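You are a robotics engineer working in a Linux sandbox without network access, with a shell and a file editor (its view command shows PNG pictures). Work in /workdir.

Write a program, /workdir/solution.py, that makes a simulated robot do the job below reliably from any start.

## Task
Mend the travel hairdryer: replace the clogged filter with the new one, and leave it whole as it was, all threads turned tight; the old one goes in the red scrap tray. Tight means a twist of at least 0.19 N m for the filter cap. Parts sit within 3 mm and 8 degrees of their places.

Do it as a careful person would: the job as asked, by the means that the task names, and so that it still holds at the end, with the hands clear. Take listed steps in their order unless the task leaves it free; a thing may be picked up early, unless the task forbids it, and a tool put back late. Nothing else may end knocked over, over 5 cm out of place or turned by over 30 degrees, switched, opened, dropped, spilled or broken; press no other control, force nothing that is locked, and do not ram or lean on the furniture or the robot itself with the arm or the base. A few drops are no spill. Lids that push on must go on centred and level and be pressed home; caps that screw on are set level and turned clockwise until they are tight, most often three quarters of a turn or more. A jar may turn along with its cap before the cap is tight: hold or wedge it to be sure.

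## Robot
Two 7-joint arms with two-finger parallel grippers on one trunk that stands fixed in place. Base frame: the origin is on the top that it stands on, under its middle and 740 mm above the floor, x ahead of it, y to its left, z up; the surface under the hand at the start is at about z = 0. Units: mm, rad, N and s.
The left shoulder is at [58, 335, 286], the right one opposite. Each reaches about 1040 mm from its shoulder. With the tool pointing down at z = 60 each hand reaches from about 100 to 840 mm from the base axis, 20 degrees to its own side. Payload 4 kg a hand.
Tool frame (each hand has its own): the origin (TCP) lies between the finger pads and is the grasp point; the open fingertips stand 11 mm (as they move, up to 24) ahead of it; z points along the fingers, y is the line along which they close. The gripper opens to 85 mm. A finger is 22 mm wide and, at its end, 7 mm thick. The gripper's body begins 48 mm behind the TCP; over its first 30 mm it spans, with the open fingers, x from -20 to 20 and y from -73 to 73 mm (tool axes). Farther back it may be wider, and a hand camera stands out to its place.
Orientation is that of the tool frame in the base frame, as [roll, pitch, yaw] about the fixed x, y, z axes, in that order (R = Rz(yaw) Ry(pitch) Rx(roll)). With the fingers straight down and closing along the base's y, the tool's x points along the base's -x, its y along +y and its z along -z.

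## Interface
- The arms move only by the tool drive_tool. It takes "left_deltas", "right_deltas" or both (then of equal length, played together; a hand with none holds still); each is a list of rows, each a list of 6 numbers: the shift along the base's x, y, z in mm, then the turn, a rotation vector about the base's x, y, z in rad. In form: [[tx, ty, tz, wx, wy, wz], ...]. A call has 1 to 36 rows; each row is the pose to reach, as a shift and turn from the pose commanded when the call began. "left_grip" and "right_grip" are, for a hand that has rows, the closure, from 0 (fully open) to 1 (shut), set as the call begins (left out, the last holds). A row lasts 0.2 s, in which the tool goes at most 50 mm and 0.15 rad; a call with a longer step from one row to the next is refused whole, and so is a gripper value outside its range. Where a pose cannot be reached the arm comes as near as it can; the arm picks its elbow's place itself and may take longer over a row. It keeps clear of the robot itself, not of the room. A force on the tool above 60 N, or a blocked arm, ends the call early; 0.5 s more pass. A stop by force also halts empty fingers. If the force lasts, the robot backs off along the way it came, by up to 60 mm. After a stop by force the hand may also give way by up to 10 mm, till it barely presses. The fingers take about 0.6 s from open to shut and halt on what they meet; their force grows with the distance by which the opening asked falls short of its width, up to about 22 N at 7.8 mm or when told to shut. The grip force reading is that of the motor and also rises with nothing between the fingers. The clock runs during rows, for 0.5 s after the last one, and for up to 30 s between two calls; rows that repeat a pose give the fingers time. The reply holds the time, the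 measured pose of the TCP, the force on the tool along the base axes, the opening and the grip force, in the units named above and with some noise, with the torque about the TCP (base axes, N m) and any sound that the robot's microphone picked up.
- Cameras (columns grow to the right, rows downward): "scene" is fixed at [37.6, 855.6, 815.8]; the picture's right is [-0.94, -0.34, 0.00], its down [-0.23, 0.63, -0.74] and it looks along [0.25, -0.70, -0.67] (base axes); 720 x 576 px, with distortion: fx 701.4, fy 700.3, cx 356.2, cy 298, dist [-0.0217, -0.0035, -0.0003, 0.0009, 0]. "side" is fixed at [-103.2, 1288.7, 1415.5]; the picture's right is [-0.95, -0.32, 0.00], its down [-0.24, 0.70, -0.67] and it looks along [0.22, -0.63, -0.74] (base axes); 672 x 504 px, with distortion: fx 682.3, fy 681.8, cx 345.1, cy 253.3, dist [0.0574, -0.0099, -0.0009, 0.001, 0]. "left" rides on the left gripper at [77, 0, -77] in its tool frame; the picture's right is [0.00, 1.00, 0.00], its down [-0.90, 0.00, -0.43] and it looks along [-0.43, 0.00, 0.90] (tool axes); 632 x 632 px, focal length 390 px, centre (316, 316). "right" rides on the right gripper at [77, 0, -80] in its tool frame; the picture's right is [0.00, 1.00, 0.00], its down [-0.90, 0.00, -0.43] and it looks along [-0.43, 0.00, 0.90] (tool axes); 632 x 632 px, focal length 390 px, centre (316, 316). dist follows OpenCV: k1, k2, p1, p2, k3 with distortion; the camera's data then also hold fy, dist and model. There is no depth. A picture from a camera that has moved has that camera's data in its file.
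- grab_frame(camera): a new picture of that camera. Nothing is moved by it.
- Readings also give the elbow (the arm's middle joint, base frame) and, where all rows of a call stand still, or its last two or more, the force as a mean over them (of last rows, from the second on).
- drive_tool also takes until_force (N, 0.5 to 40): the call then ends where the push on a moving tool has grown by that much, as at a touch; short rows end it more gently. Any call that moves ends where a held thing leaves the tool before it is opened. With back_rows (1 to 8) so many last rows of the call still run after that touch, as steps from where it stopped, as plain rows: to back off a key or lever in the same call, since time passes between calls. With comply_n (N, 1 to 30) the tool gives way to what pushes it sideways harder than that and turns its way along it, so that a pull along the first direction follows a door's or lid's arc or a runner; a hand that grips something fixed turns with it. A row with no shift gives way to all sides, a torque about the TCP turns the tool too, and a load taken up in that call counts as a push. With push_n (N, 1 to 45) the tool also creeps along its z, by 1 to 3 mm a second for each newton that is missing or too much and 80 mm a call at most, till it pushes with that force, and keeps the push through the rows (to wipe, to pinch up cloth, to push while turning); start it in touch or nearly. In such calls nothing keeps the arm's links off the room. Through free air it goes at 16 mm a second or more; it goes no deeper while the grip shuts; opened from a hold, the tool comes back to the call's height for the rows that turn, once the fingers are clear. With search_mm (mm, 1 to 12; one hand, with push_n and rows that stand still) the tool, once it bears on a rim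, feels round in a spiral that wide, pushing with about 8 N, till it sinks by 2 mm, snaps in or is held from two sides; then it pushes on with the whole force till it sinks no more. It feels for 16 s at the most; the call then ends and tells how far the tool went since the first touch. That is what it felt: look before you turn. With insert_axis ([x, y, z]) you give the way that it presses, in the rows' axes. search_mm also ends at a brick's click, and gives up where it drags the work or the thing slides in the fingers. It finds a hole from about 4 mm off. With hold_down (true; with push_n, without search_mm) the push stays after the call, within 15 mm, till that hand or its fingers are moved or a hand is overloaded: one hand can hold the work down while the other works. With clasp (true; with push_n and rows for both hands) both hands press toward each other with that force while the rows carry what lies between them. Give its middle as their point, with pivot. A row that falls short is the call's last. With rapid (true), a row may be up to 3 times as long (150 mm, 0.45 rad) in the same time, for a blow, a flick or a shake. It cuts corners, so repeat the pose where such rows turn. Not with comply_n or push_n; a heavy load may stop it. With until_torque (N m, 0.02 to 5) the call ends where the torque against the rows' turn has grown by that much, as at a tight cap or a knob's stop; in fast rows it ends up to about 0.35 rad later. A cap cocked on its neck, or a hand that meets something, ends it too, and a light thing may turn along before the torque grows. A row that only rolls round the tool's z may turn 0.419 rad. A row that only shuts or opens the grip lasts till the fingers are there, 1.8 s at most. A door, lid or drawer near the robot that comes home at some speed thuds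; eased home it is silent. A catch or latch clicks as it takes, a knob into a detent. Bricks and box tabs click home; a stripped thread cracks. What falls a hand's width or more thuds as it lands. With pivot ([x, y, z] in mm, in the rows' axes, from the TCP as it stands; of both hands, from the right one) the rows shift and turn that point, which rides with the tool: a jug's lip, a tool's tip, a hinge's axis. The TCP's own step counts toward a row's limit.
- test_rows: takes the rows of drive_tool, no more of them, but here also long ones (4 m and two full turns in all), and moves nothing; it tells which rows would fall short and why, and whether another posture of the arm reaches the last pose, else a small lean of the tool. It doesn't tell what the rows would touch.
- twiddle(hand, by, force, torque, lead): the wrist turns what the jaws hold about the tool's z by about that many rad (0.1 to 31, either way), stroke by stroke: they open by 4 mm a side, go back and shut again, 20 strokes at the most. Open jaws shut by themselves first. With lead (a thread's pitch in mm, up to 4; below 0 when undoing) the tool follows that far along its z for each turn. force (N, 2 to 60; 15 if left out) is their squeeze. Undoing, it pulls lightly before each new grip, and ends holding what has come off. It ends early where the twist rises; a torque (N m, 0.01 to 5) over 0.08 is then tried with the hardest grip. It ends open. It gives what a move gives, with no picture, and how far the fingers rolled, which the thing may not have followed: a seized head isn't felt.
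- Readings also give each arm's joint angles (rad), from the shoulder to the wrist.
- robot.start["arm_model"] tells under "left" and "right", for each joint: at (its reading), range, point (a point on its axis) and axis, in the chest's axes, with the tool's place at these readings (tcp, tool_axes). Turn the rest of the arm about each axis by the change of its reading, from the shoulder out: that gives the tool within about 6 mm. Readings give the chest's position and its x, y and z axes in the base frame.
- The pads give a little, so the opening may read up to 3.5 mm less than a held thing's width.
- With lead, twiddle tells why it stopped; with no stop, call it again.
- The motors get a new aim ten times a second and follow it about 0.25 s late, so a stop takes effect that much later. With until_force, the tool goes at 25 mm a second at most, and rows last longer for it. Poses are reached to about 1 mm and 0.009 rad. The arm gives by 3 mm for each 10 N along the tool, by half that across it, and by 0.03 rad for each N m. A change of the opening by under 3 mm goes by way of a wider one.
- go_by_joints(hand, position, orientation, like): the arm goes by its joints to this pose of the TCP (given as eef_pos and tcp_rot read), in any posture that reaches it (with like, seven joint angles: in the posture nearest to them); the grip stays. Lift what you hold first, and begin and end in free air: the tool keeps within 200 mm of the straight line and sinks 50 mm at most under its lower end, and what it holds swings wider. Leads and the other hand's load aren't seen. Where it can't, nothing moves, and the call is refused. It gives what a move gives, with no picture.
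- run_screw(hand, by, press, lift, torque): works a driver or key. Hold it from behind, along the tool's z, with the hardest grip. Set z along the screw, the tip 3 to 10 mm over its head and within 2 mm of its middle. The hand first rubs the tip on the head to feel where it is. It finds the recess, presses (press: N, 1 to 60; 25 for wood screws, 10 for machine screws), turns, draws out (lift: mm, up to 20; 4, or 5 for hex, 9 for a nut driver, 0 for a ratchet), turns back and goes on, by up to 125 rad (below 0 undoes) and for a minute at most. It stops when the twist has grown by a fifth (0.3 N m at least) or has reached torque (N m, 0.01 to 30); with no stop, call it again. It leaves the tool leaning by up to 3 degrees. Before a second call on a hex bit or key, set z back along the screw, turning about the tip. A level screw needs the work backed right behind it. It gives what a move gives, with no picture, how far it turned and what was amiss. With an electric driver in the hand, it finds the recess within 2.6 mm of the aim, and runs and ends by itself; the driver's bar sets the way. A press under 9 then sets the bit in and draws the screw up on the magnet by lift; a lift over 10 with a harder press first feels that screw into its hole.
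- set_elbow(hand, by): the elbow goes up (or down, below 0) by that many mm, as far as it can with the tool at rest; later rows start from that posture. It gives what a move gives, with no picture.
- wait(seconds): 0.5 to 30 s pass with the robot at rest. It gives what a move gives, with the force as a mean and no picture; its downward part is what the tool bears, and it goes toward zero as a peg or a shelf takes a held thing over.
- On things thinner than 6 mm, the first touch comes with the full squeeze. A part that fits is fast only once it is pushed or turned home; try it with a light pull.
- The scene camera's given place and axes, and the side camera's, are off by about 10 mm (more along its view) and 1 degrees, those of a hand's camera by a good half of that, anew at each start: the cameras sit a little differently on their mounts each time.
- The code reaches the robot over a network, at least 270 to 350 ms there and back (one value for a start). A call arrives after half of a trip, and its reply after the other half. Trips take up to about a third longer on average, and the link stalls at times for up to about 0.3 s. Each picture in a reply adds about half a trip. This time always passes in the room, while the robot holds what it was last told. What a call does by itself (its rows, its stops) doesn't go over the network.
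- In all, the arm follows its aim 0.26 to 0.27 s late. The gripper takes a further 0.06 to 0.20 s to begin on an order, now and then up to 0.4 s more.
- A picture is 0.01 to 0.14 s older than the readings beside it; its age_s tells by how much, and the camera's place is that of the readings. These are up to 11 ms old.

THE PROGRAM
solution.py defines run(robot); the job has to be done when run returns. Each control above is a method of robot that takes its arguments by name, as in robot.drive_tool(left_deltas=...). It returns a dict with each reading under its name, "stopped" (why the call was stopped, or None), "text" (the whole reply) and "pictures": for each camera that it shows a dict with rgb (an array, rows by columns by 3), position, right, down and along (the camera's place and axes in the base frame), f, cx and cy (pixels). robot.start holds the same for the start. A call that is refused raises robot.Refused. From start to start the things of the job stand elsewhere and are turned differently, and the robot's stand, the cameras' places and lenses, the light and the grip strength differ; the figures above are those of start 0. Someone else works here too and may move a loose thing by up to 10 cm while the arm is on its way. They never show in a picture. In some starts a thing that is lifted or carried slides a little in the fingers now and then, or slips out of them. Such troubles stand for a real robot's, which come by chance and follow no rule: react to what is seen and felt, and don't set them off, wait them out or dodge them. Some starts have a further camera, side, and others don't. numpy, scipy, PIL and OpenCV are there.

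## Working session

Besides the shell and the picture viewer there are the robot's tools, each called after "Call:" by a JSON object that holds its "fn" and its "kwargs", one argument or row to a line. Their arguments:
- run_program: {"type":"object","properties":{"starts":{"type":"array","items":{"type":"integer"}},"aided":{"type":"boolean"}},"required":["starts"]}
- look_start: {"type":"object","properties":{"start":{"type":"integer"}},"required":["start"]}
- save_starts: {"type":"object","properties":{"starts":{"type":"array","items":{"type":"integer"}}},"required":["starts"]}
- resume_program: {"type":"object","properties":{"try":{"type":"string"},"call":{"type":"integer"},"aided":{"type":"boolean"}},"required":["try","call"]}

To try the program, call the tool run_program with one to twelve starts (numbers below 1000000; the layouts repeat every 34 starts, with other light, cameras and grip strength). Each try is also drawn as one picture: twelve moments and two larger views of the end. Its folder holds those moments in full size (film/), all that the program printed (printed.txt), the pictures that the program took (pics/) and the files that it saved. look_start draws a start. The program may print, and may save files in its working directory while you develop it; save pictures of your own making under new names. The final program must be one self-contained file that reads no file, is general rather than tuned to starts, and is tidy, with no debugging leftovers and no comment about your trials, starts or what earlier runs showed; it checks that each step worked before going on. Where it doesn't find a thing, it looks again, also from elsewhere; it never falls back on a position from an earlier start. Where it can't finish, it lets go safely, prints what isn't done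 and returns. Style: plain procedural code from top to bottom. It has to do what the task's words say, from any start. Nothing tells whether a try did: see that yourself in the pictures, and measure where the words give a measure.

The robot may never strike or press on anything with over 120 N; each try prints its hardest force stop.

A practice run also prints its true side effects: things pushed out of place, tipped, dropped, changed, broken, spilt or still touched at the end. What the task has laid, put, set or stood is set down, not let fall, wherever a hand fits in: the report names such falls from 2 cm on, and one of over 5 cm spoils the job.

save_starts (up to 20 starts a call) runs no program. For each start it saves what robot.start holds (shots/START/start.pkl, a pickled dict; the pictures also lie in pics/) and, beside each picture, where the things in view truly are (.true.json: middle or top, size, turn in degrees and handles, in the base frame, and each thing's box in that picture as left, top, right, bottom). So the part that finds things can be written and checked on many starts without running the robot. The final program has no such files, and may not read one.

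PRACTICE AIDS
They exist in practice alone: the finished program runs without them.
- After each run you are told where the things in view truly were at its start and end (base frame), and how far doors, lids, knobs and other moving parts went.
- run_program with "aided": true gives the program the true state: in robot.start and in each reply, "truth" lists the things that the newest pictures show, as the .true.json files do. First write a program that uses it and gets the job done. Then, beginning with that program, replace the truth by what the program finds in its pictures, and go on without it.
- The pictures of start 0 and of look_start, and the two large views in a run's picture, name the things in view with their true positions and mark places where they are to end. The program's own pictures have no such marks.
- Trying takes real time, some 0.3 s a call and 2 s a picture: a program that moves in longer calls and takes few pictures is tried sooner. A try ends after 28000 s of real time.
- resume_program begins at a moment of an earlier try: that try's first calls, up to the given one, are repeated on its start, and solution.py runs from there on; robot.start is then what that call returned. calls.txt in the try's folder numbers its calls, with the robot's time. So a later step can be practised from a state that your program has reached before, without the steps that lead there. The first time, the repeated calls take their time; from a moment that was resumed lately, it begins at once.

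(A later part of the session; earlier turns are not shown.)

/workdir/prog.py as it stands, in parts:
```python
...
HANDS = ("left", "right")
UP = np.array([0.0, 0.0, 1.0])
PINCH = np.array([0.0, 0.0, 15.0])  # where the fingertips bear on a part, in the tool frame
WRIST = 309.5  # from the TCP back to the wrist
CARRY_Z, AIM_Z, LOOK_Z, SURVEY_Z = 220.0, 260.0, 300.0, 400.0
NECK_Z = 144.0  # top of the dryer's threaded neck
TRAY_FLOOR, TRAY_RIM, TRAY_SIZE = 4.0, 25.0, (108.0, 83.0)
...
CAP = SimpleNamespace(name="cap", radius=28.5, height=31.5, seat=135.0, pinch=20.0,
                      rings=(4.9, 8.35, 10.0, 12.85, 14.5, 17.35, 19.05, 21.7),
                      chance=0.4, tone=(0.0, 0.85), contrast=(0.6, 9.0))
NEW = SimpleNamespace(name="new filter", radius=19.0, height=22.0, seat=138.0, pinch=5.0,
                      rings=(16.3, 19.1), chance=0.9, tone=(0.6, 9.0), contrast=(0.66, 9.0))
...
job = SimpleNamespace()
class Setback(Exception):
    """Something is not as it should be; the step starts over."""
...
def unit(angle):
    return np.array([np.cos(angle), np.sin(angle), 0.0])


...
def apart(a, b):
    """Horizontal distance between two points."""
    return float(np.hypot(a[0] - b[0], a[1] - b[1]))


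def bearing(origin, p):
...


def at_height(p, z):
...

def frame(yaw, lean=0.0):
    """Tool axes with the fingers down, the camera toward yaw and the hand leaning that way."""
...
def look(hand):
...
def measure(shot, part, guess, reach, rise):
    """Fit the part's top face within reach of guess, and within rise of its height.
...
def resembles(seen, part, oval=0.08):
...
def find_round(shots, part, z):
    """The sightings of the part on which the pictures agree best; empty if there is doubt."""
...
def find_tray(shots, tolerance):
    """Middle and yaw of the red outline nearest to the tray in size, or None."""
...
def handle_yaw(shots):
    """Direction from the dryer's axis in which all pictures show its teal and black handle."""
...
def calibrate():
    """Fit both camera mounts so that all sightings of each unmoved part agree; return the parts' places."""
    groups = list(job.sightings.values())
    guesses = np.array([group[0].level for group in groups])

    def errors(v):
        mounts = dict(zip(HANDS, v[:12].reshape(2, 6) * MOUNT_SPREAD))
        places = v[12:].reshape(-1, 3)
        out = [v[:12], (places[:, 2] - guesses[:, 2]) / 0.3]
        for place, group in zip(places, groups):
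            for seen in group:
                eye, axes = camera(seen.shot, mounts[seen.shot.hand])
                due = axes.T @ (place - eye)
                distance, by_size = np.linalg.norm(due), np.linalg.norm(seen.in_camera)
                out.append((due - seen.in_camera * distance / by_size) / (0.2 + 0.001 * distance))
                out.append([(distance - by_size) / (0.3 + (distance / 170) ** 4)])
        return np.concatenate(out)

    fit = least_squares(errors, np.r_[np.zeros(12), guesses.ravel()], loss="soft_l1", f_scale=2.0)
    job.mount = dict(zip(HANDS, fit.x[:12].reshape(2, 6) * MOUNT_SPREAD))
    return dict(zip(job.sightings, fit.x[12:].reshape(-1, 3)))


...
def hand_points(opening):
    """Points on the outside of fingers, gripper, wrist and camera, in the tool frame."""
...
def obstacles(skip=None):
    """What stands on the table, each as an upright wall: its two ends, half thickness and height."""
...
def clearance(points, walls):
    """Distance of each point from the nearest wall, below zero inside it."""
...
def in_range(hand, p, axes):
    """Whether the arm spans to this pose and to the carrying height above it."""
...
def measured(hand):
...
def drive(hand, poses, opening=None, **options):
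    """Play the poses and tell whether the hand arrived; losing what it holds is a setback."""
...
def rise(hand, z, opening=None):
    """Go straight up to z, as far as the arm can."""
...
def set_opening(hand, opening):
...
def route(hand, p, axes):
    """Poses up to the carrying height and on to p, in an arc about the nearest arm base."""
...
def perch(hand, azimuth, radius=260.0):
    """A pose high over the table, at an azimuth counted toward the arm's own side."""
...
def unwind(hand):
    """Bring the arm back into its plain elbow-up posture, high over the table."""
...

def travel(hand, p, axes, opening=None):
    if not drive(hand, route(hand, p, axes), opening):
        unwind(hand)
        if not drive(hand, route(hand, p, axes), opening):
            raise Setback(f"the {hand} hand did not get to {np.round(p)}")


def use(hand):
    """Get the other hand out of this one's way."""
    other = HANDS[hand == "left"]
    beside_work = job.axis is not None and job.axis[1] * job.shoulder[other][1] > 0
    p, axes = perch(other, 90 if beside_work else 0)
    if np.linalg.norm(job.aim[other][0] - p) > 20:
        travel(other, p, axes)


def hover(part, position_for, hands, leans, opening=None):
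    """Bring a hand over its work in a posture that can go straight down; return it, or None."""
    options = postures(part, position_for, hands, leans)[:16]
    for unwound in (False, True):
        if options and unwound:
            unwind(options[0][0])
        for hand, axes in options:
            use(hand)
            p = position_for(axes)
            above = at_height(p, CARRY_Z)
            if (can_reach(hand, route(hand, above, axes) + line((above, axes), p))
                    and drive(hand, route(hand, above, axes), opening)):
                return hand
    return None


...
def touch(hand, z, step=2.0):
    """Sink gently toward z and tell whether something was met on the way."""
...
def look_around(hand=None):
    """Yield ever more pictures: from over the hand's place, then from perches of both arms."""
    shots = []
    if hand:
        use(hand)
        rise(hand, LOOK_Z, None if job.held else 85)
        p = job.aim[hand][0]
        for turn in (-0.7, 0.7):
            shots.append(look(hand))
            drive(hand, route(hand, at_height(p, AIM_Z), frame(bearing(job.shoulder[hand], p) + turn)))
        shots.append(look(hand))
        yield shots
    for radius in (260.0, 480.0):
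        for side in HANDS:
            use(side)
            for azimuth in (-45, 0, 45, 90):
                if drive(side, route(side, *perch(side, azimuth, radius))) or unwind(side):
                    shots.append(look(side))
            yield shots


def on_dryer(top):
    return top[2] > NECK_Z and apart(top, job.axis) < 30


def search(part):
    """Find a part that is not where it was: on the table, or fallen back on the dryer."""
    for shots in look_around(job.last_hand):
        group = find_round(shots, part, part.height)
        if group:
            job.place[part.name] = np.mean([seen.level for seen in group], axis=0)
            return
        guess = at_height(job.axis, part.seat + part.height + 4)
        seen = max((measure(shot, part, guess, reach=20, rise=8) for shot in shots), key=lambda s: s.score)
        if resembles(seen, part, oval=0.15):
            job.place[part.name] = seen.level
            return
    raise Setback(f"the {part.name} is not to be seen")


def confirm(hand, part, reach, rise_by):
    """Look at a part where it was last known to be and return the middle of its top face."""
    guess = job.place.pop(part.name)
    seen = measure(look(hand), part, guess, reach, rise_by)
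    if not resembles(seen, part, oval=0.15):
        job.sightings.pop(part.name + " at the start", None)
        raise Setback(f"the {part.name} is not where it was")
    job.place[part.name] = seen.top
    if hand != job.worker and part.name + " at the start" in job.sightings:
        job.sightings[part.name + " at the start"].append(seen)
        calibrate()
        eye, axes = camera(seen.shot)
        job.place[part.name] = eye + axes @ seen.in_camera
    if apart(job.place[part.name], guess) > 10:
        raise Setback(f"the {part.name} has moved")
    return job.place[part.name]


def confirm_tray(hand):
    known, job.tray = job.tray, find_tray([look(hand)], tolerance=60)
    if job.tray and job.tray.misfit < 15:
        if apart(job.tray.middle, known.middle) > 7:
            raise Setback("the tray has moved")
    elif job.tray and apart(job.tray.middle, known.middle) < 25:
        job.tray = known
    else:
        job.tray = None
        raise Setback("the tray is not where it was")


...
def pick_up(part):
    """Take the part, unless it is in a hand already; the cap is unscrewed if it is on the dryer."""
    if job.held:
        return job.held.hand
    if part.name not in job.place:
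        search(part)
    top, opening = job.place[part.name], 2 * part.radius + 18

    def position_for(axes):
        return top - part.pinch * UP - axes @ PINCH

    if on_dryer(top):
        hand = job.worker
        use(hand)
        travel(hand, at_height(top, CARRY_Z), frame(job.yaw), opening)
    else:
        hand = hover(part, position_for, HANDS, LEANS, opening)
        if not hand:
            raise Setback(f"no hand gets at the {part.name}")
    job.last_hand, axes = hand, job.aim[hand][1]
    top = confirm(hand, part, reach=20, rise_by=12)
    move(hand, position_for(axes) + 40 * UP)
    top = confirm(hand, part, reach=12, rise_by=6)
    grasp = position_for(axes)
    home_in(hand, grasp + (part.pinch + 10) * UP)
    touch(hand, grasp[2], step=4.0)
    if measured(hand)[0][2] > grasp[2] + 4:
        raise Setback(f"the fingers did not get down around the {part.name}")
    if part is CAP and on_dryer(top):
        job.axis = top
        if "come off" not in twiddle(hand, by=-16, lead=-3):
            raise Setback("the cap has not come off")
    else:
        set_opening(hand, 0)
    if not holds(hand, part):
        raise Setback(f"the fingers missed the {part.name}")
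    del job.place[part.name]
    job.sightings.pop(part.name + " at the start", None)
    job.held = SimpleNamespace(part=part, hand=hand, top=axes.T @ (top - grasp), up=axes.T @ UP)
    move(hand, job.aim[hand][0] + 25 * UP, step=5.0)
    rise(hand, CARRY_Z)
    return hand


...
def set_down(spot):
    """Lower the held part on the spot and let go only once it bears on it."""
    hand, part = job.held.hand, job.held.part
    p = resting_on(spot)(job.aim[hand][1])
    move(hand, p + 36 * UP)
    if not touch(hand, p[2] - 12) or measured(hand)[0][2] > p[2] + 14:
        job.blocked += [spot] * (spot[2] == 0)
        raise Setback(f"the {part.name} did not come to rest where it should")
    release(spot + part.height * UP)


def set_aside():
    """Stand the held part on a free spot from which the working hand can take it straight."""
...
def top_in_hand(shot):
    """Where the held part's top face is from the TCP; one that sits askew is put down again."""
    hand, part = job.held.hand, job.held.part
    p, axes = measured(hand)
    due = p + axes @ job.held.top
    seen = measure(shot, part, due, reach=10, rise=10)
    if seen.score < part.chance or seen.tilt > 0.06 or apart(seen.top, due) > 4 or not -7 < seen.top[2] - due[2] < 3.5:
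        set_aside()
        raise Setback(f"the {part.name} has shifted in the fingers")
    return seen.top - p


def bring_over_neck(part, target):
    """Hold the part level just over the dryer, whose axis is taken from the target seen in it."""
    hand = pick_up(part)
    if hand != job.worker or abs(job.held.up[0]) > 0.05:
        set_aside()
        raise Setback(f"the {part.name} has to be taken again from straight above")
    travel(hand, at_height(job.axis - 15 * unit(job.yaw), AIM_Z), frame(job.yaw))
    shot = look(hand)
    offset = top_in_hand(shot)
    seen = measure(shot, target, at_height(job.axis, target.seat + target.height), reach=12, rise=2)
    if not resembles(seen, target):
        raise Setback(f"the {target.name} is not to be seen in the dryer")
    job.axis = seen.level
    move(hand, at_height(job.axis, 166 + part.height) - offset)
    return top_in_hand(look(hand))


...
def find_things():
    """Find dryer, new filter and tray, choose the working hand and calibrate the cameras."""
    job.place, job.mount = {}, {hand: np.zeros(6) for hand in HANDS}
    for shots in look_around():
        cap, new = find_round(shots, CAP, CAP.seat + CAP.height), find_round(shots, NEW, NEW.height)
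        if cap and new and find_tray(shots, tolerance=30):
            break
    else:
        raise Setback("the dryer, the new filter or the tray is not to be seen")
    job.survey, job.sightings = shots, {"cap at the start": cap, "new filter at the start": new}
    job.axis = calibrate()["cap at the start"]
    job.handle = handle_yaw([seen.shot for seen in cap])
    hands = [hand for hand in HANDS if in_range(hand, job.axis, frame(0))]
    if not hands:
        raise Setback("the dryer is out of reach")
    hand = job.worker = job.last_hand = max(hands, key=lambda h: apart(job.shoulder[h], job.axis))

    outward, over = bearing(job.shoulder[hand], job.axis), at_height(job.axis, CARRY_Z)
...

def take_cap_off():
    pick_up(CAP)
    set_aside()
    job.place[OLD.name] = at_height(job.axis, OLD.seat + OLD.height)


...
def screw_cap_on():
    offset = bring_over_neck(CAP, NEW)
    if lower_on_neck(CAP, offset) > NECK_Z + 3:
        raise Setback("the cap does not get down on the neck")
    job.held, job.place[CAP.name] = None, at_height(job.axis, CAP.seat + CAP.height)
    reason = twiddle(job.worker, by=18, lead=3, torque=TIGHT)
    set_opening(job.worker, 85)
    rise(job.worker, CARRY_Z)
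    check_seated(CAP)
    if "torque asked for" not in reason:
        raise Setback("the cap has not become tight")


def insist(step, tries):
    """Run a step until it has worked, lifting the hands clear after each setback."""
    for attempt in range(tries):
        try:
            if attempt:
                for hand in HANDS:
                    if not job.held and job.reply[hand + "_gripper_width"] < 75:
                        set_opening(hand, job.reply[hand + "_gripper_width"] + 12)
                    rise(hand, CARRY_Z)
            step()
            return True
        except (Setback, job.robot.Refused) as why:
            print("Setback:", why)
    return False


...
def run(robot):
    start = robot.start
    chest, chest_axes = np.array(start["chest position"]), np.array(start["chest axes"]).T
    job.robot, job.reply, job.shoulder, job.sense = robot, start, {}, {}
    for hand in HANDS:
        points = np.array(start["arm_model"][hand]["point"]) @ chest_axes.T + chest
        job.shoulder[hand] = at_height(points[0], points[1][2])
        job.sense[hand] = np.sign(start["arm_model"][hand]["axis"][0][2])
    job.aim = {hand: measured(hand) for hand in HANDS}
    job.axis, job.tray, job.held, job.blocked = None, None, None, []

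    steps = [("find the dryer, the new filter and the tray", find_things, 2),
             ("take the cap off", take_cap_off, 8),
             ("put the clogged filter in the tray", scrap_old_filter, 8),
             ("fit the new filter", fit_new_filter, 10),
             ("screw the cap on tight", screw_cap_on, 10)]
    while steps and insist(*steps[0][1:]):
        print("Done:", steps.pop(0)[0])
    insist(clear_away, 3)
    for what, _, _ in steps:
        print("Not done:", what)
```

```bash
cd /workdir && cut -c1-230 runs/010_start3/printed.txt | sed -n 1,135p
```

```text
#1 6s drive travel<use<look_around r p[319.0, -330.4, 399.0] r[-0.0, 0.0] w85.2 q[-0.2, -0.1, -0.2, 1.7, -0.0, 1.6, 0.0]  
#2 14s drive look_around<find_things<insist l p[244.8, 146.1, 401.8] r[0.0, -0.78] w85.0 q[-0.4, -0.2, -0.9, 1.6, -0.2, 1.6, 0.3]  
#3 look left look<look_around<find_things
#4 17s drive look_around<find_things<insist l p[321.3, 329.3, 400.4] r[0.0, 0.0] w85.0 q[-0.7, -0.1, -0.5, 1.7, -0.1, 1.6, 0.1]  
#5 look left look<look_around<find_things
#6 20s drive look_around<find_things<insist l p[241.9, 513.4, 399.7] r[0.0, 0.79] w85.0 q[-1.0, -0.1, -0.1, 1.7, -0.0, 1.6, 0.0]  
#7 look left look<look_around<find_things
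#8 23s drive look_around<find_things<insist l p[59.7, 589.8, 399.3] r[-0.0, 1.57] w85.0 q[-1.3, -0.1, 0.2, 1.7, 0.0, 1.6, -0.0]  
#9 look left look<look_around<find_things
    calib {'cap at the start': array([152.3, 550.5, 166.6]), 'new filter at the start': array([ 40.6, 580.7,  21.9])} {'left': array([-0.5, -5. ,  9. , -0.2,  0.3,  0.2]), 'right': array([ 0., -0.,  0.,  0.,  0., -0.])}
#10 28s drive find_things<insist<run l p[152.8, 550.7, 280.0] r[-0.0, 1.17] w85.0 q[-1.1, -0.1, 0.0, 2.1, 0.0, 1.2, -0.0]  
#11 look left look<find_things<insist
    cap: level[151.8 550.9 166.6] top[150.9 548.7 161. ] score 1.10 tilt 0.5 tone 0.37 contrast 0.83
#12 32s drive find_things<insist<run l p[152.8, 551.7, 213.4] r[0.0, -0.12] w85.0 q[-1.0, -0.0, 0.2, 2.2, 0.0, 0.9, 1.3]  
#13 look left look<find_things<insist
    cap: level[151.  554.  166.6] top[147.2 554.5 161.1] score 1.29 tilt 0.2 tone 0.35 contrast 0.68
#14 39s drive find_things<insist<run l p[152.9, 550.2, 214.3] r[-0.0, 2.47] w85.0 q[-1.1, -0.0, 0.1, 2.2, 0.0, 0.9, -1.3]  
#15 look left look<find_things<insist
    cap: level[154.6 552.4 166.6] top[157.4 550.3 161.3] score 1.40 tilt 0.0 tone 0.16 contrast 0.76
#16 42s drive find_things<insist<run l p[151.4, 550.3, 191.6] r[0.0, 1.48] w85.0 q[-1.0, -0.0, 0.2, 2.3, 0.0, 0.9, -0.3]  
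#17 look left look<find_things<insist
    cap: level[152.5 552.5 166.6] top[152.2 548.3 161.3] score 1.39 tilt 0.4 tone 0.17 contrast 0.64
    calib {'cap at the start': array([153. , 553.9, 166.6]), 'new filter at the start': array([ 39.9, 584.5,  21.9])} {'left': array([-0.4, -8.1,  2. , -0.3,  0.3,  0. ]), 'right': array([ 0., -0.,  0., -0., -0., -0.])}
Done: find the dryer, the new filter and the tray
#18 46s drive travel<pick_up<take_cap_off l p[153.2, 553.8, 219.9] r[-0.0, 1.18] w75.3 q[-1.0, -0.0, 0.2, 2.2, 0.0, 1.0, -0.0]  
#19 look left look<confirm<pick_up
    cap: level[152.9 553.8 166.6] top[152.9 553.7 166.5] score 1.26 tilt 0.0 tone 0.33 contrast 0.77
#20 48s drive pick_up<take_cap_off<insist l p[152.9, 553.7, 201.4] r[0.0, 1.18] w75.3 q[-1.0, -0.0, 0.2, 2.3, 0.0, 0.9, 0.0]  
#21 look left look<confirm<pick_up
    cap: level[152.7 554.  166.5] top[152.7 554.  166.4] score 1.34 tilt 0.0 tone 0.31 contrast 0.79
#22 50s drive home_in<pick_up<take_cap_off l p[152.3, 554.5, 198.8] r[0.0, 1.18] w75.3 q[-1.0, -0.0, 0.2, 2.3, 0.0, 0.9, 0.0]  
#23 51s drive home_in<pick_up<take_cap_off l p[152.8, 553.9, 196.2] r[0.0, 1.18] w75.3 q[-1.0, -0.0, 0.2, 2.3, 0.0, 0.9, 0.0]  
#24 54s drive touch<pick_up<take_cap_off l p[152.5, 552.0, 161.9] r[0.0, 1.18] w75.3 q[-1.0, 0.1, 0.2, 2.3, -0.0, 0.7, 0.0]  
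#25 121s twidd twiddle<pick_up<take_cap_off l p[153.1, 552.4, 173.4] r[0.0, -2.31] w56.7 q[-0.6, 0.0, 0.6, 2.3, -0.0, 0.8, -2.8] it has come off its thread and is still held ['fingers rolled: -12.235', 'strokes: 6']
#26 123s drive pick_up<take_cap_off<insist l p[153.4, 553.2, 196.8] r[0.0, -2.31] w56.7 q[-0.6, -0.0, 0.6, 2.3, 0.0, 0.9, -2.8]  
#27 124s drive rise<pick_up<take_cap_off l p[152.4, 553.4, 218.6] r[0.0, -2.31] w56.7 q[-0.6, -0.1, 0.6, 2.2, 0.0, 1.0, -2.8]  
#28 test (row 13: joint 6, 7 at its end (1 is at the shoulder); short by 9.0 mm and 2.112 rad; another posture of the a
#30 131s drive hover<set_aside<take_cap_off l p[304.1, 262.6, 218.4] r[-0.0, 1.31] w56.7 q[0.1, -0.0, -0.1, 2.2, 0.0, 1.0, -1.6]  
#31 133s drive set_down<set_aside<take_cap_off l p[302.1, 263.6, 61.3] r[-0.0, 1.31] w56.7 q[0.2, 0.4, -0.1, 2.5, 0.1, 0.3, -1.7]  
#32 137s drive touch<set_down<set_aside l p[303.4, 264.1, 27.5] r[-0.0, 1.31] w56.7 q[0.2, 0.5, -0.0, 2.5, 0.1, 0.1, -1.7] stopped in row 19 (left hand): the force on the tool changed by as much as was asked; the  
#33 139s drive set_opening<release<set_down l p[302.4, 263.5, 27.4] r[-0.0, 1.31] w70.8 q[0.2, 0.5, -0.0, 2.5, 0.1, 0.1, -1.7]  
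#34 141s drive release<set_down<set_aside l p[303.3, 264.9, 68.9] r[-0.0, 1.31] w70.8 q[0.2, 0.4, -0.1, 2.4, 0.1, 0.3, -1.7]  
#35 143s drive rise<release<set_down l p[301.4, 263.5, 221.4] r[-0.0, 1.31] w70.8 q[0.2, -0.0, -0.1, 2.2, 0.0, 1.0, -1.6]  
Done: take the cap off
#36 146s drive travel<pick_up<scrap_old_filter l p[153.1, 554.2, 222.3] r[0.0, 1.18] w55.7 q[-0.5, -0.1, 0.7, 2.2, 0.1, 1.0, -0.1]  
#37 look left look<confirm<pick_up
    clogged filter: level[154.1 553.1 160. ] top[154.1 553.3 160.3] score 1.76 tilt 0.2 tone 0.54 contrast 0.50
#38 148s drive pick_up<scrap_old_filter<insist l p[154.8, 553.4, 212.6] r[0.0, 1.18] w55.7 q[-0.5, -0.1, 0.7, 2.2, 0.0, 0.9, -0.0]  
#39 look left look<confirm<pick_up
    clogged filter: level[154.  553.  160.3] top[154.1 553.2 160.6] score 1.75 tilt 0.0 tone 0.53 contrast 0.50
#40 150s drive home_in<pick_up<scrap_old_filter l p[154.4, 552.6, 194.5] r[0.0, 1.18] w55.7 q[-0.5, -0.0, 0.7, 2.3, 0.0, 0.9, 0.0]  
#41 151s drive home_in<pick_up<scrap_old_filter l p[154.2, 552.5, 192.5] r[0.0, 1.18] w55.7 q[-0.5, -0.0, 0.7, 2.3, 0.0, 0.9, 0.0]  
#42 152s drive home_in<pick_up<scrap_old_filter l p[153.3, 553.9, 190.1] r[0.0, 1.18] w55.7 q[-0.5, 0.0, 0.7, 2.3, -0.0, 0.9, 0.0]  
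#43 153s drive home_in<pick_up<scrap_old_filter l p[153.7, 553.9, 188.9] r[0.0, 1.18] w55.7 q[-0.5, 0.0, 0.7, 2.3, -0.0, 0.9, 0.0]  
#44 154s drive home_in<pick_up<scrap_old_filter l p[154.5, 553.3, 188.0] r[0.0, 1.18] w55.7 q[-0.5, 0.0, 0.7, 2.3, -0.0, 0.8, 0.0]  
#45 155s drive home_in<pick_up<scrap_old_filter l p[154.5, 553.6, 186.9] r[0.0, 1.18] w55.7 q[-0.5, 0.0, 0.7, 2.3, -0.0, 0.8, 0.0]  
#46 157s drive touch<pick_up<scrap_old_filter l p[154.2, 552.6, 172.5] r[0.0, 1.18] w55.7 q[-0.5, 0.0, 0.7, 2.3, -0.0, 0.8, 0.1]  
#47 159s drive set_opening<pick_up<scrap_old_filter l p[154.2, 552.5, 172.6] r[0.0, 1.18] w38.4 q[-0.5, 0.0, 0.7, 2.3, -0.0, 0.8, 0.1]  
#48 161s drive pick_up<scrap_old_filter<insist l p[151.6, 552.8, 196.4] r[0.0, 1.18] w38.4 q[-0.5, -0.0, 0.7, 2.3, 0.0, 0.9, 0.0]  
#49 162s drive rise<pick_up<scrap_old_filter l p[151.3, 552.7, 220.0] r[0.0, 1.18] w38.4 q[-0.5, -0.1, 0.7, 2.2, 0.1, 1.0, -0.0]  
#51 167s drive hover<scrap_old_filter<insist l p[215.7, 374.5, 219.9] r[-0.55, 2.21] w38.4 q[-0.2, 0.1, -0.6, 2.2, 0.4, 1.3, -2.8]  
#52 look left look<confirm_tray<scrap_old_filter
#53 169s drive scrap_old_filter<insist<run l p[217.0, 374.2, 128.8] r[-0.56, 2.21] w38.4 q[-0.0, 0.4, -0.4, 2.4, 0.5, 1.0, -3.1]  
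#54 look left look<confirm_tray<scrap_old_filter
#55 171s drive set_down<scrap_old_filter<insist l p[215.9, 376.8, 76.5] r[-0.56, 2.22] w38.4 q[0.2, 0.5, -0.1, 2.4, 0.5, 0.7, -3.1]  
#56 176s drive touch<set_down<scrap_old_filter l p[217.3, 375.0, 42.8] r[-0.56, 2.21] w38.4 q[0.6, 0.7, 0.4, 2.5, 0.2, 0.5, -2.7] stopped in row 21 (left hand): the force on the tool changed by as much as was asked; the  
#57 178s drive set_opening<release<set_down l p[216.6, 375.8, 42.8] r[-0.56, 2.21] w52.0 q[0.6, 0.7, 0.4, 2.5, 0.2, 0.5, -2.7]  
#58 180s drive release<set_down<scrap_old_filter l p[218.4, 375.4, 83.0] r[-0.56, 2.21] w52.0 q[0.6, 0.5, 0.4, 2.4, 0.2, 0.7, -2.7]  
#59 181s drive rise<release<set_down l p[216.6, 374.9, 218.4] r[-0.55, 2.21] w52.0 q[0.7, 0.1, 0.4, 2.3, 0.3, 1.2, -2.6]  
#60 look left look<scrap_old_filter<insist
    clogged filter: level[203.8 396.6  26. ] top[203.8 396.6  28.7] score 1.90 tilt 1.0 tone 0.56 contrast 0.55
Done: put the clogged filter in the tray
#62 185s drive hover<pick_up<bring_over_neck l p[41.6, 584.8, 219.5] r[0.0, 1.91] w55.9 q[0.3, -0.8, 1.2, 2.2, 0.7, 1.4, -1.3]  
#63 look left look<confirm<pick_up
    new filter: level[ 39.3 584.7  21.9] top[ 38.9 586.   26.5] score 1.57 tilt 1.0 tone 1.52 contrast 1.04
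#64 188s drive pick_up<bring_over_neck<fit_new_filter l p[38.9, 584.4, 75.3] r[0.0, 1.91] w55.9 q[0.5, -1.0, 1.7, 2.5, 1.2, 1.1, -1.6]  
#65 look left look<confirm<pick_up
    new filter: level[ 37.9 587.6  26.5] top[ 38.7 585.4  23. ] score 1.62 tilt 0.2 tone 0.89 contrast 0.98
#66 189s drive home_in<pick_up<bring_over_neck l p[40.4, 584.6, 54.2] r[0.0, 1.91] w55.9 q[0.6, -1.0, 1.7, 2.5, 1.3, 1.0, -1.7]  
#67 191s drive home_in<pick_up<bring_over_neck l p[37.8, 586.1, 51.4] r[0.0, 1.91] w55.9 q[0.6, -1.0, 1.7, 2.5, 1.3, 1.0, -1.7]  
#68 192s drive home_in<pick_up<bring_over_neck l p[37.6, 586.2, 49.8] r[0.0, 1.91] w55.9 q[0.6, -1.0, 1.7, 2.5, 1.3, 1.0, -1.7]  
#69 193s drive home_in<pick_up<bring_over_neck l p[38.5, 585.8, 48.7] r[0.0, 1.91] w55.9 q[0.6, -1.0, 1.8, 2.5, 1.3, 1.0, -1.7]  
#70 194s drive home_in<pick_up<bring_over_neck l p[38.4, 585.8, 48.8] r[0.0, 1.91] w55.9 q[0.6, -1.0, 1.8, 2.5, 1.3, 1.0, -1.7]  
#71 195s drive home_in<pick_up<bring_over_neck l p[38.4, 585.8, 48.8] r[0.0, 1.91] w55.9 q[0.6, -1.0, 1.8, 2.5, 1.3, 1.0, -1.7]  
#72 197s drive touch<pick_up<bring_over_neck l p[38.6, 585.9, 33.3] r[0.0, 1.91] w55.9 q[0.6, -1.1, 1.8, 2.5, 1.4, 1.0, -1.8]  
#73 199s drive set_opening<pick_up<bring_over_neck l p[38.6, 586.0, 33.5] r[0.0, 1.91] w37.7 q[0.6, -1.1, 1.8, 2.5, 1.4, 1.0, -1.8]  
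#74 201s drive pick_up<bring_over_neck<fit_new_filter l p[38.3, 586.9, 59.1] r[0.0, 1.91] w37.7 q[0.6, -1.0, 1.7, 2.5, 1.3, 1.0, -1.7]  
#75 203s drive rise<pick_up<bring_over_neck l p[38.7, 586.8, 220.0] r[0.0, 1.91] w37.7 q[0.3, -0.8, 1.2, 2.2, 0.7, 1.4, -1.3]  
#76 205s drive travel<bring_over_neck<fit_new_filter l p[146.9, 539.7, 258.5] r[-0.0, 1.18] w37.7 q[0.6, -0.7, 1.0, 2.2, 0.6, 1.5, -1.0]  
#77 look left look<bring_over_neck<fit_new_filter
    new filter: level[148.  543.8 248.5] top[145.6 538.1 242. ] score 1.29 tilt 0.2 tone 1.07 contrast 1.62
    empty well: level[153.4 552.6 137.2] top[153.6 553.2 139. ] score 1.43 tilt 0.1 tone 0.48 contrast 1.29
#78 207s drive bring_over_neck<fit_new_filter<insist l p[154.7, 552.9, 205.0] r[-0.0, 1.18] w37.7 q[0.7, -0.8, 1.2, 2.3, 0.7, 1.3, -1.1]  
#79 look left look<bring_over_neck<fit_new_filter
    new filter: level[156.6 559.5 195. ] top[153.3 551.4 185.3] score 1.35 tilt 0.1 tone 1.09 contrast 1.48
#81 213s drive hover<set_aside<top_in_hand l p[301.4, 462.8, 221.0] r[0.0, -0.81] w37.7 q[1.6, -1.0, 1.1, 2.2, 0.8, 1.6, 0.0]  
#82 215s drive set_down<set_aside<top_in_hand l p[302.1, 463.5, 70.4] r[0.0, -0.81] w0.0 q[1.7, -1.2, 1.5, 2.4, 1.3, 1.4, -0.2] stopped in row 4 (left hand): the held thing left the tool; the commanded pose is now the  
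Setback: the new filter has left the fingers
#83 217s drive set_opening<insist<run l p[302.1, 463.5, 70.4] r[0.0, -0.81] w12.0 q[1.7, -1.2, 1.5, 2.4, 1.3, 1.4, -0.2]  
#84 219s drive rise<insist<run l p[301.8, 462.5, 222.7] r[0.0, -0.81] w12.0 q[1.6, -1.0, 1.1, 2.2, 0.8, 1.6, 0.1]  
#85 220s drive rise<insist<run r p[319.4, -329.7, 399.6] r[-0.0, 0.0] w85.2 q[-0.2, -0.1, -0.2, 1.7, -0.0, 1.6, 0.0]  
#86 222s drive rise<look_around<search l p[302.4, 463.7, 300.0] r[-0.0, -0.81] w85.0 q[1.6, -0.9, 1.0, 2.0, 0.7, 1.8, 0.1]  
#87 look left look<look_around<search
#88 224s drive look_around<search<pick_up l p[300.9, 463.4, 260.5] r[0.0, -0.2] w85.0 q[1.4, -0.8, 1.1, 2.1, 0.7, 1.5, -0.3]  
#89 look left look<look_around<search
#90 228s drive look_around<search<pick_up l p[302.3, 463.0, 260.0] r[0.0, 1.2] w85.0 q[1.2, -0.4, 1.3, 2.1, 0.4, 1.2, -1.2]  
#91 look left look<look_around<search
#93 236s drive hover<pick_up<bring_over_neck l p[301.9, 469.2, 219.4] r[0.0, -1.31] w56.1 q[1.6, -1.1, 1.0, 2.1, 0.9, 1.7, 0.5]  
#94 look left look<confirm<pick_up
    new filter: level[301.9 468.9  22. ] top[302.3 467.5  26.8] score 1.60 tilt 0.8 tone 2.01 contrast 1.05
#95 238s drive pick_up<bring_over_neck<fit_new_filter l p[302.3, 468.3, 76.4] r[0.0, -1.31] w56.1 q[1.7, -1.3, 1.4, 2.4, 1.3, 1.6, 0.3]  
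#96 look left look<confirm<pick_up
    new filter: level[302.8 466.3  26.8] top[302.1 468.7  22.8] score 1.53 tilt 0.2 tone 1.67 contrast 0.99
#97 240s drive home_in<pick_up<bring_over_neck l p[302.8, 468.3, 53.9] r[0.0, -1.31] w56.1 q[1.7, -1.4, 1.4, 2.4, 1.3, 1.5, 0.3]  
#98 241s drive home_in<pick_up<bring_over_neck l p[301.7, 469.2, 52.3] r[0.0, -1.31] w56.1 q[1.7, -1.4, 1.4, 2.4, 1.3, 1.5, 0.3]  
#99 242s drive home_in<pick_up<bring_over_neck l p[302.9, 468.4, 50.2] r[0.0, -1.31] w56.1 q[1.7, -1.4, 1.4, 2.4, 1.4, 1.5, 0.3]  
#100 243s drive home_in<pick_up<bring_over_neck l p[302.2, 469.2, 48.4] r[0.0, -1.31] w56.1 q[1.7, -1.4, 1.4, 2.4, 1.4, 1.5, 0.3]  
#101 244s drive home_in<pick_up<bring_over_neck l p[301.0, 467.9, 48.4] r[0.0, -1.31] w56.1 q[1.7, -1.4, 1.4, 2.4, 1.4, 1.5, 0.3]  
#102 246s drive home_in<pick_up<bring_over_neck l p[302.5, 468.1, 48.4] r[0.0, -1.31] w56.1 q[1.7, -1.4, 1.4, 2.4, 1.4, 1.5, 0.3]  
#103 247s drive touch<pick_up<bring_over_neck l p[302.2, 467.7, 32.8] r[0.0, -1.31] w56.1 q[1.7, -1.4, 1.5, 2.4, 1.4, 1.5, 0.3]  
#104 249s drive set_opening<pick_up<bring_over_neck l p[302.3, 467.9, 33.0] r[0.0, -1.31] w37.7 q[1.7, -1.4, 1.5, 2.4, 1.4, 1.5, 0.3]  
#105 251s drive pick_up<bring_over_neck<fit_new_filter l p[302.6, 468.3, 57.8] r[0.0, -1.31] w37.7 q[1.7, -1.4, 1.4, 2.4, 1.3, 1.5, 0.3]  
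#106 253s drive rise<pick_up<bring_over_neck l p[302.5, 464.9, 221.0] r[0.0, -1.31] w37.7 q[1.6, -1.1, 1.0, 2.2, 0.9, 1.7, 0.5]  
#107 259s drive travel<bring_over_neck<fit_new_filter l p[149.0, 537.4, 259.6] r[-0.0, 1.18] w37.7 q[0.6, -0.7, 1.0, 2.2, 0.6, 1.4, -1.0]  
#108 look left look<bring_over_neck<fit_new_filter
    new filter: level[148.7 538.6 249.6] top[148.1 537.2 248.1] score 1.29 tilt 0.2 tone 1.02 contrast 1.95
    empty well: level[153.2 552.7 137.2] top[153.4 553.  138.1] score 1.47 tilt 0.2 tone 0.55 contrast 1.21
#109 261s drive bring_over_neck<fit_new_filter<insist l p[152.5, 552.9, 197.9] r[-0.0, 1.17] w37.7 q[0.7, -0.7, 1.2, 2.3, 0.7, 1.2, -1.0]  
#110 look left look<bring_over_neck<fit_new_filter
    new filter: level[152.3 554.1 187.9] top[151.7 552.7 186.4] score 1.37 tilt 0.3 tone 1.02 contrast 1.95
#111 263s drive home_in<lower_on_neck<fit_new_filter l p[154.4, 552.6, 184.7] r[-0.0, 1.17] w37.7 q[0.7, -0.7, 1.3, 2.3, 0.7, 1.2, -1.0]  
#112 264s drive home_in<lower_on_neck<fit_new_filter l p[154.2, 552.9, 181.9] r[-0.0, 1.17] w37.7 q[0.7, -0.7, 1.3, 2.3, 0.8, 1.2, -1.0]  
#113 267s drive touch<lower_on_neck<fit_new_filter l p[154.4, 553.1, 171.1] r[-0.0, 1.17] w37.7 q[0.8, -0.7, 1.3, 2.3, 0.8, 1.1, -1.1] stopped in row 11 (left hand): the force on the tool changed by as much as was asked; the  
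#114 269s drive set_opening<release<fit_new_filter l p[154.4, 553.2, 171.1] r[-0.0, 1.17] w52.7 q[0.8, -0.7, 1.3, 2.3, 0.8, 1.1, -1.1]  
#115 271s drive release<fit_new_filter<insist l p[154.9, 553.2, 210.8] r[-0.0, 1.17] w52.7 q[0.7, -0.7, 1.2, 2.3, 0.7, 1.3, -1.0]  
```

```bash
cd /workdir && cp prog.py prog_v1.py && python3 - <<'EOF'
import re
s=open('prog.py').read()
def rep(a,b,n=1):
    global s
    assert s.count(a)==n,(a,s.count(a))
    s=s.replace(a,b)
rep('seat=138.0, pinch=5.0','seat=138.0, pinch=7.5',2)
rep('''    """Fit both camera mounts so that all sightings of each unmoved part agree; return the parts' places."""
    groups = list(job.sightings.values())
    guesses = np.array([group[0].level for group in groups])
''','''    """Fit the camera mounts so that the sightings in each group agree; return the groups' places."""
    guesses = np.array([group[0].level for group in job.sightings])
''')
rep('for place, group in zip(places, groups):','for place, group in zip(places, job.sightings):')
rep('return dict(zip(job.sightings, fit.x[12:].reshape(-1, 3)))','return fit.x[12:].reshape(-1, 3)')

rep('''def travel(hand, p, axes, opening=None):
    if not drive(hand, route(hand, p, axes), opening):
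        unwind(hand)
        if not drive(hand, route(hand, p, axes), opening):
            raise Setback(f"the {hand} hand did not get to {np.round(p)}")
''','''def raise_elbow(hand):
    """Bring the elbow back up if it has swung out to the side."""
    p, axes = job.aim[hand]
    across = unit(bearing(job.shoulder[hand], p - WRIST * axes[:, 2]) + np.pi / 2)
    if abs((job.reply[hand + "_elbow"] - job.shoulder[hand]) @ across) > 100:
        job.reply = job.robot.set_elbow(hand=hand, by=200)


def travel(hand, p, axes, opening=None):
    if not drive(hand, route(hand, p, axes), opening):
        unwind(hand)
        if not drive(hand, route(hand, p, axes), opening):
            raise Setback(f"the {hand} hand did not get to {np.round(p)}")
    raise_elbow(hand)
''')
rep('''    """Get the other hand out of this one's way."""
''','''    """Get the other hand out of this one's way."""
    job.active = hand
''')
rep('''                    and drive(hand, route(hand, above, axes), opening)):
                return hand
''','''                    and drive(hand, route(hand, above, axes), opening)):
                raise_elbow(hand)
                return hand
''')
rep('''                if drive(side, route(side, *perch(side, azimuth, radius))) or unwind(side):
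                    shots.append(look(side))
''','''                arrived = drive(side, route(side, *perch(side, azimuth, radius)))
                shots.append(look(side))
                if not arrived:
                    unwind(side)
''')
a=s.index('def search(part):'); b=s.index('def confirm_tray')
s=s[:a]+'''def search(part):
    """Return the top of a part that is not where it was: on the dryer or on the table."""
    for shots in look_around(job.active):
        for z in (part.seat + part.height, part.height):
            group = find_round(shots, part, z)
            if group:
                return np.mean([seen.level for seen in group], axis=0)
        askew = at_height(job.axis, NECK_Z + part.height)
        seen = max((measure(shot, part, askew, reach=20, rise=8) for shot in shots), key=lambda s: s.score)
        if resembles(seen, part, oval=0.15):
            return seen.level
    raise Setback(f"the {part.name} is not to be seen")


def calibrate_on(hand, part, top, yaw):
    """Calibrate a hand's camera by looking at a part from several sides; return the part's top."""
    close = []
    for turn, z in ((0.0, 280.0), (-1.3, 215.0), (1.3, 215.0), (0.3, 192.0)):
        drive(hand, route(hand, at_height(top, z), frame(yaw + turn)), 85)
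        seen = measure(look(hand), part, top, reach=25, rise=14)
        if resembles(seen, part):
            close.append(seen)
        elif not close:
            break
    if len(close) < 3:
        raise Setback(f"the {part.name} does not show from close by")
    job.sightings.append(close)
    job.calibrated.add(hand)
    return calibrate()[-1]


def confirm(hand, part, reach, rise_by):
    """Look at a part where it was last known to be and return the middle of its top face."""
    guess = job.place.pop(part.name)
    seen = measure(look(hand), part, guess, reach, rise_by)
    if not resembles(seen, part, oval=0.15):
        raise Setback(f"the {part.name} is not where it was")
    top = job.place[part.name] = seen.top if on_dryer(guess) else seen.level
    if apart(top, guess) > 10:
        raise Setback(f"the {part.name} has moved")
    return top


'''+s[b:]
rep('''def on_dryer(top):
    return top[2] > NECK_Z and apart(top, job.axis) < 30
''','''def on_dryer(top):
    return top[2] > NECK_Z
''')
rep('''    if part.name not in job.place:
        search(part)
    top, opening''','''    if part.name not in job.place:
        job.place[part.name] = search(part)
    top, opening''')
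rep('''        hand = job.worker
        use(hand)
        travel(hand, at_height(top, CARRY_Z), frame(job.yaw), opening)
''','''        hand, job.axis = job.worker, top
        use(hand)
        travel(hand, at_height(top, CARRY_Z), frame(job.yaw), opening)
''')
rep('''            raise Setback(f"no hand gets at the {part.name}")
    job.last_hand, axes = hand, job.aim[hand][1]
''','''            raise Setback(f"no hand gets at the {part.name}")
        if hand not in job.calibrated:
            outward = bearing(job.shoulder[hand], top)
            job.place[part.name] = calibrate_on(hand, part, job.place.pop(part.name), outward)
            return pick_up(part)
    axes = job.aim[hand][1]
''')
rep('''    if part is CAP and on_dryer(top):
        job.axis = top
''','''    if part is CAP and on_dryer(top):
''')
rep('''    job.sightings.pop(part.name + " at the start", None)
    job.held = SimpleNamespace(part=part, hand=hand, top=axes.T @ (top - grasp), up=axes.T @ UP)
''','''    job.held = SimpleNamespace(part=part, hand=hand, top=axes.T @ (top - grasp), up=axes.T @ UP)
''')
rep('''    if not touch(hand, p[2] - 12) or measured(hand)[0][2] > p[2] + 14:
        job.blocked += [spot] * (spot[2] == 0)
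''','''    if not touch(hand, p[2] - 12) or measured(hand)[0][2] > p[2] + part.pinch + 8:
        if spot[2] < TRAY_FLOOR:
            job.blocked.append(spot)
''')
rep('''    seen = measure(shot, part, due, reach=10, rise=10)
    if seen.score < part.chance or seen.tilt > 0.06 or apart(seen.top, due) > 4 or not -7 < seen.top[2] - due[2] < 3.5:
        set_aside()
''','''    seen = measure(shot, part, due - 5 * UP, reach=12, rise=10)
    if seen.score < part.chance or seen.tilt > 0.06 or apart(seen.top, due) > 6:
        set_aside()
''')
rep('''    if not resembles(seen, target):
        raise Setback(f"the {target.name} is not to be seen in the dryer")
''','''    if not resembles(seen, target):
        found = search(target)
        if on_dryer(found + target.radius * UP):
            job.axis = found
        raise Setback(f"the {target.name} is not where it was")
''')
a=s.index('    job.survey, job.sightings = shots'); b=s.index('def take_cap_off')
s=s[:a]+'''    job.survey, job.sightings, job.calibrated = shots, [cap, new], set()
    job.axis = calibrate()[0]
    job.handle = handle_yaw([seen.shot for seen in cap])
    hands = [hand for hand in HANDS if in_range(hand, job.axis, frame(0))]
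    if not hands:
        raise Setback("the dryer is out of reach")
    job.worker = max(hands, key=lambda hand: apart(job.shoulder[hand], job.axis))
    outward, over = bearing(job.shoulder[job.worker], job.axis), at_height(job.axis, CARRY_Z)

    def crowding(yaw):
        points = np.vstack([over + hand_points(85) @ frame(yaw + turn).T for turn in (-1.3, 0, 1.3)])
        return np.maximum(0, 25 - clearance(points, obstacles())).sum() + abs(yaw - outward)

    job.yaw = min(outward + np.linspace(-0.9, 0.9, 7), key=crowding)
    use(job.worker)
    job.axis = job.place[CAP.name] = calibrate_on(job.worker, CAP, job.axis, job.yaw)
    if apart(job.axis, cap[0].level) < 20:
        cap += job.sightings.pop()
    job.place[NEW.name] = calibrate()[1]
    job.tray = find_tray(shots, tolerance=35)


'''+s[b:]
rep('look_around(job.last_hand)','look_around(job.active)')
rep('''    offset = bring_over_neck(CAP, NEW)
''','''    offset = bring_over_neck(CAP, NEW)
    if offset[2] < CAP.pinch - PINCH[2] - 7:
        set_aside()
        raise Setback("the cap has slid down in the fingers")
''')
rep('''                for hand in HANDS:
                    if not job.held and job.reply[hand + "_gripper_width"] < 75:
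                        set_opening(hand, job.reply[hand + "_gripper_width"] + 12)
                    rise(hand, CARRY_Z)
''','''                if not job.held:
                    set_opening(job.active, job.reply[job.active + "_gripper_width"] + 12)
                rise(job.active, CARRY_Z)
''')
rep('''lifting the hands clear''','''lifting the hand clear''')
rep('''    job.axis, job.tray, job.held, job.blocked = None, None, None, []
''','''    job.active, job.axis, job.tray, job.held, job.blocked = HANDS[0], None, None, None, []
''')
rep('''    """Get the other hand out of this one's way."""
    job.active = hand
''','''    """Get the other hand out of this one's way."""
''')
rep('''    if np.linalg.norm(job.aim[other][0] - p) > 20:
        travel(other, p, axes)
''','''    if np.linalg.norm(job.aim[other][0] - p) > 20:
        travel(other, p, axes)
    job.active = hand
''')
open('prog.py','w').write(s)
EOF
sed -i 's/print(.    calib., p, /print("    calib", p.tolist() and np.round(p,1).tolist(), /' devtail.py
cat prog.py devtail.py > solution.py && python3 -c "import solution" && grep -n "last_hand\|at the start" prog.py; cat > lg.py <<'EOF'
import sys,re
# compact view of a try's log
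for d in sys.argv[1:]:
    print('==',d)
    for l in open(d+'/printed.txt'):
        l=l.rstrip()
        if re.match(r'Setback|Not done|Traceback|\w*Error|#\d+ test',l) or 'twidd' in l or 'go_by' in l or 'set_e' in l or ('stopped' in l and 'changed by as much' not in l) or 'touch<lower' in l:
            print(re.sub(r'<insist|<run','',l)[:240])
EOF
```

```text
(no output)
```

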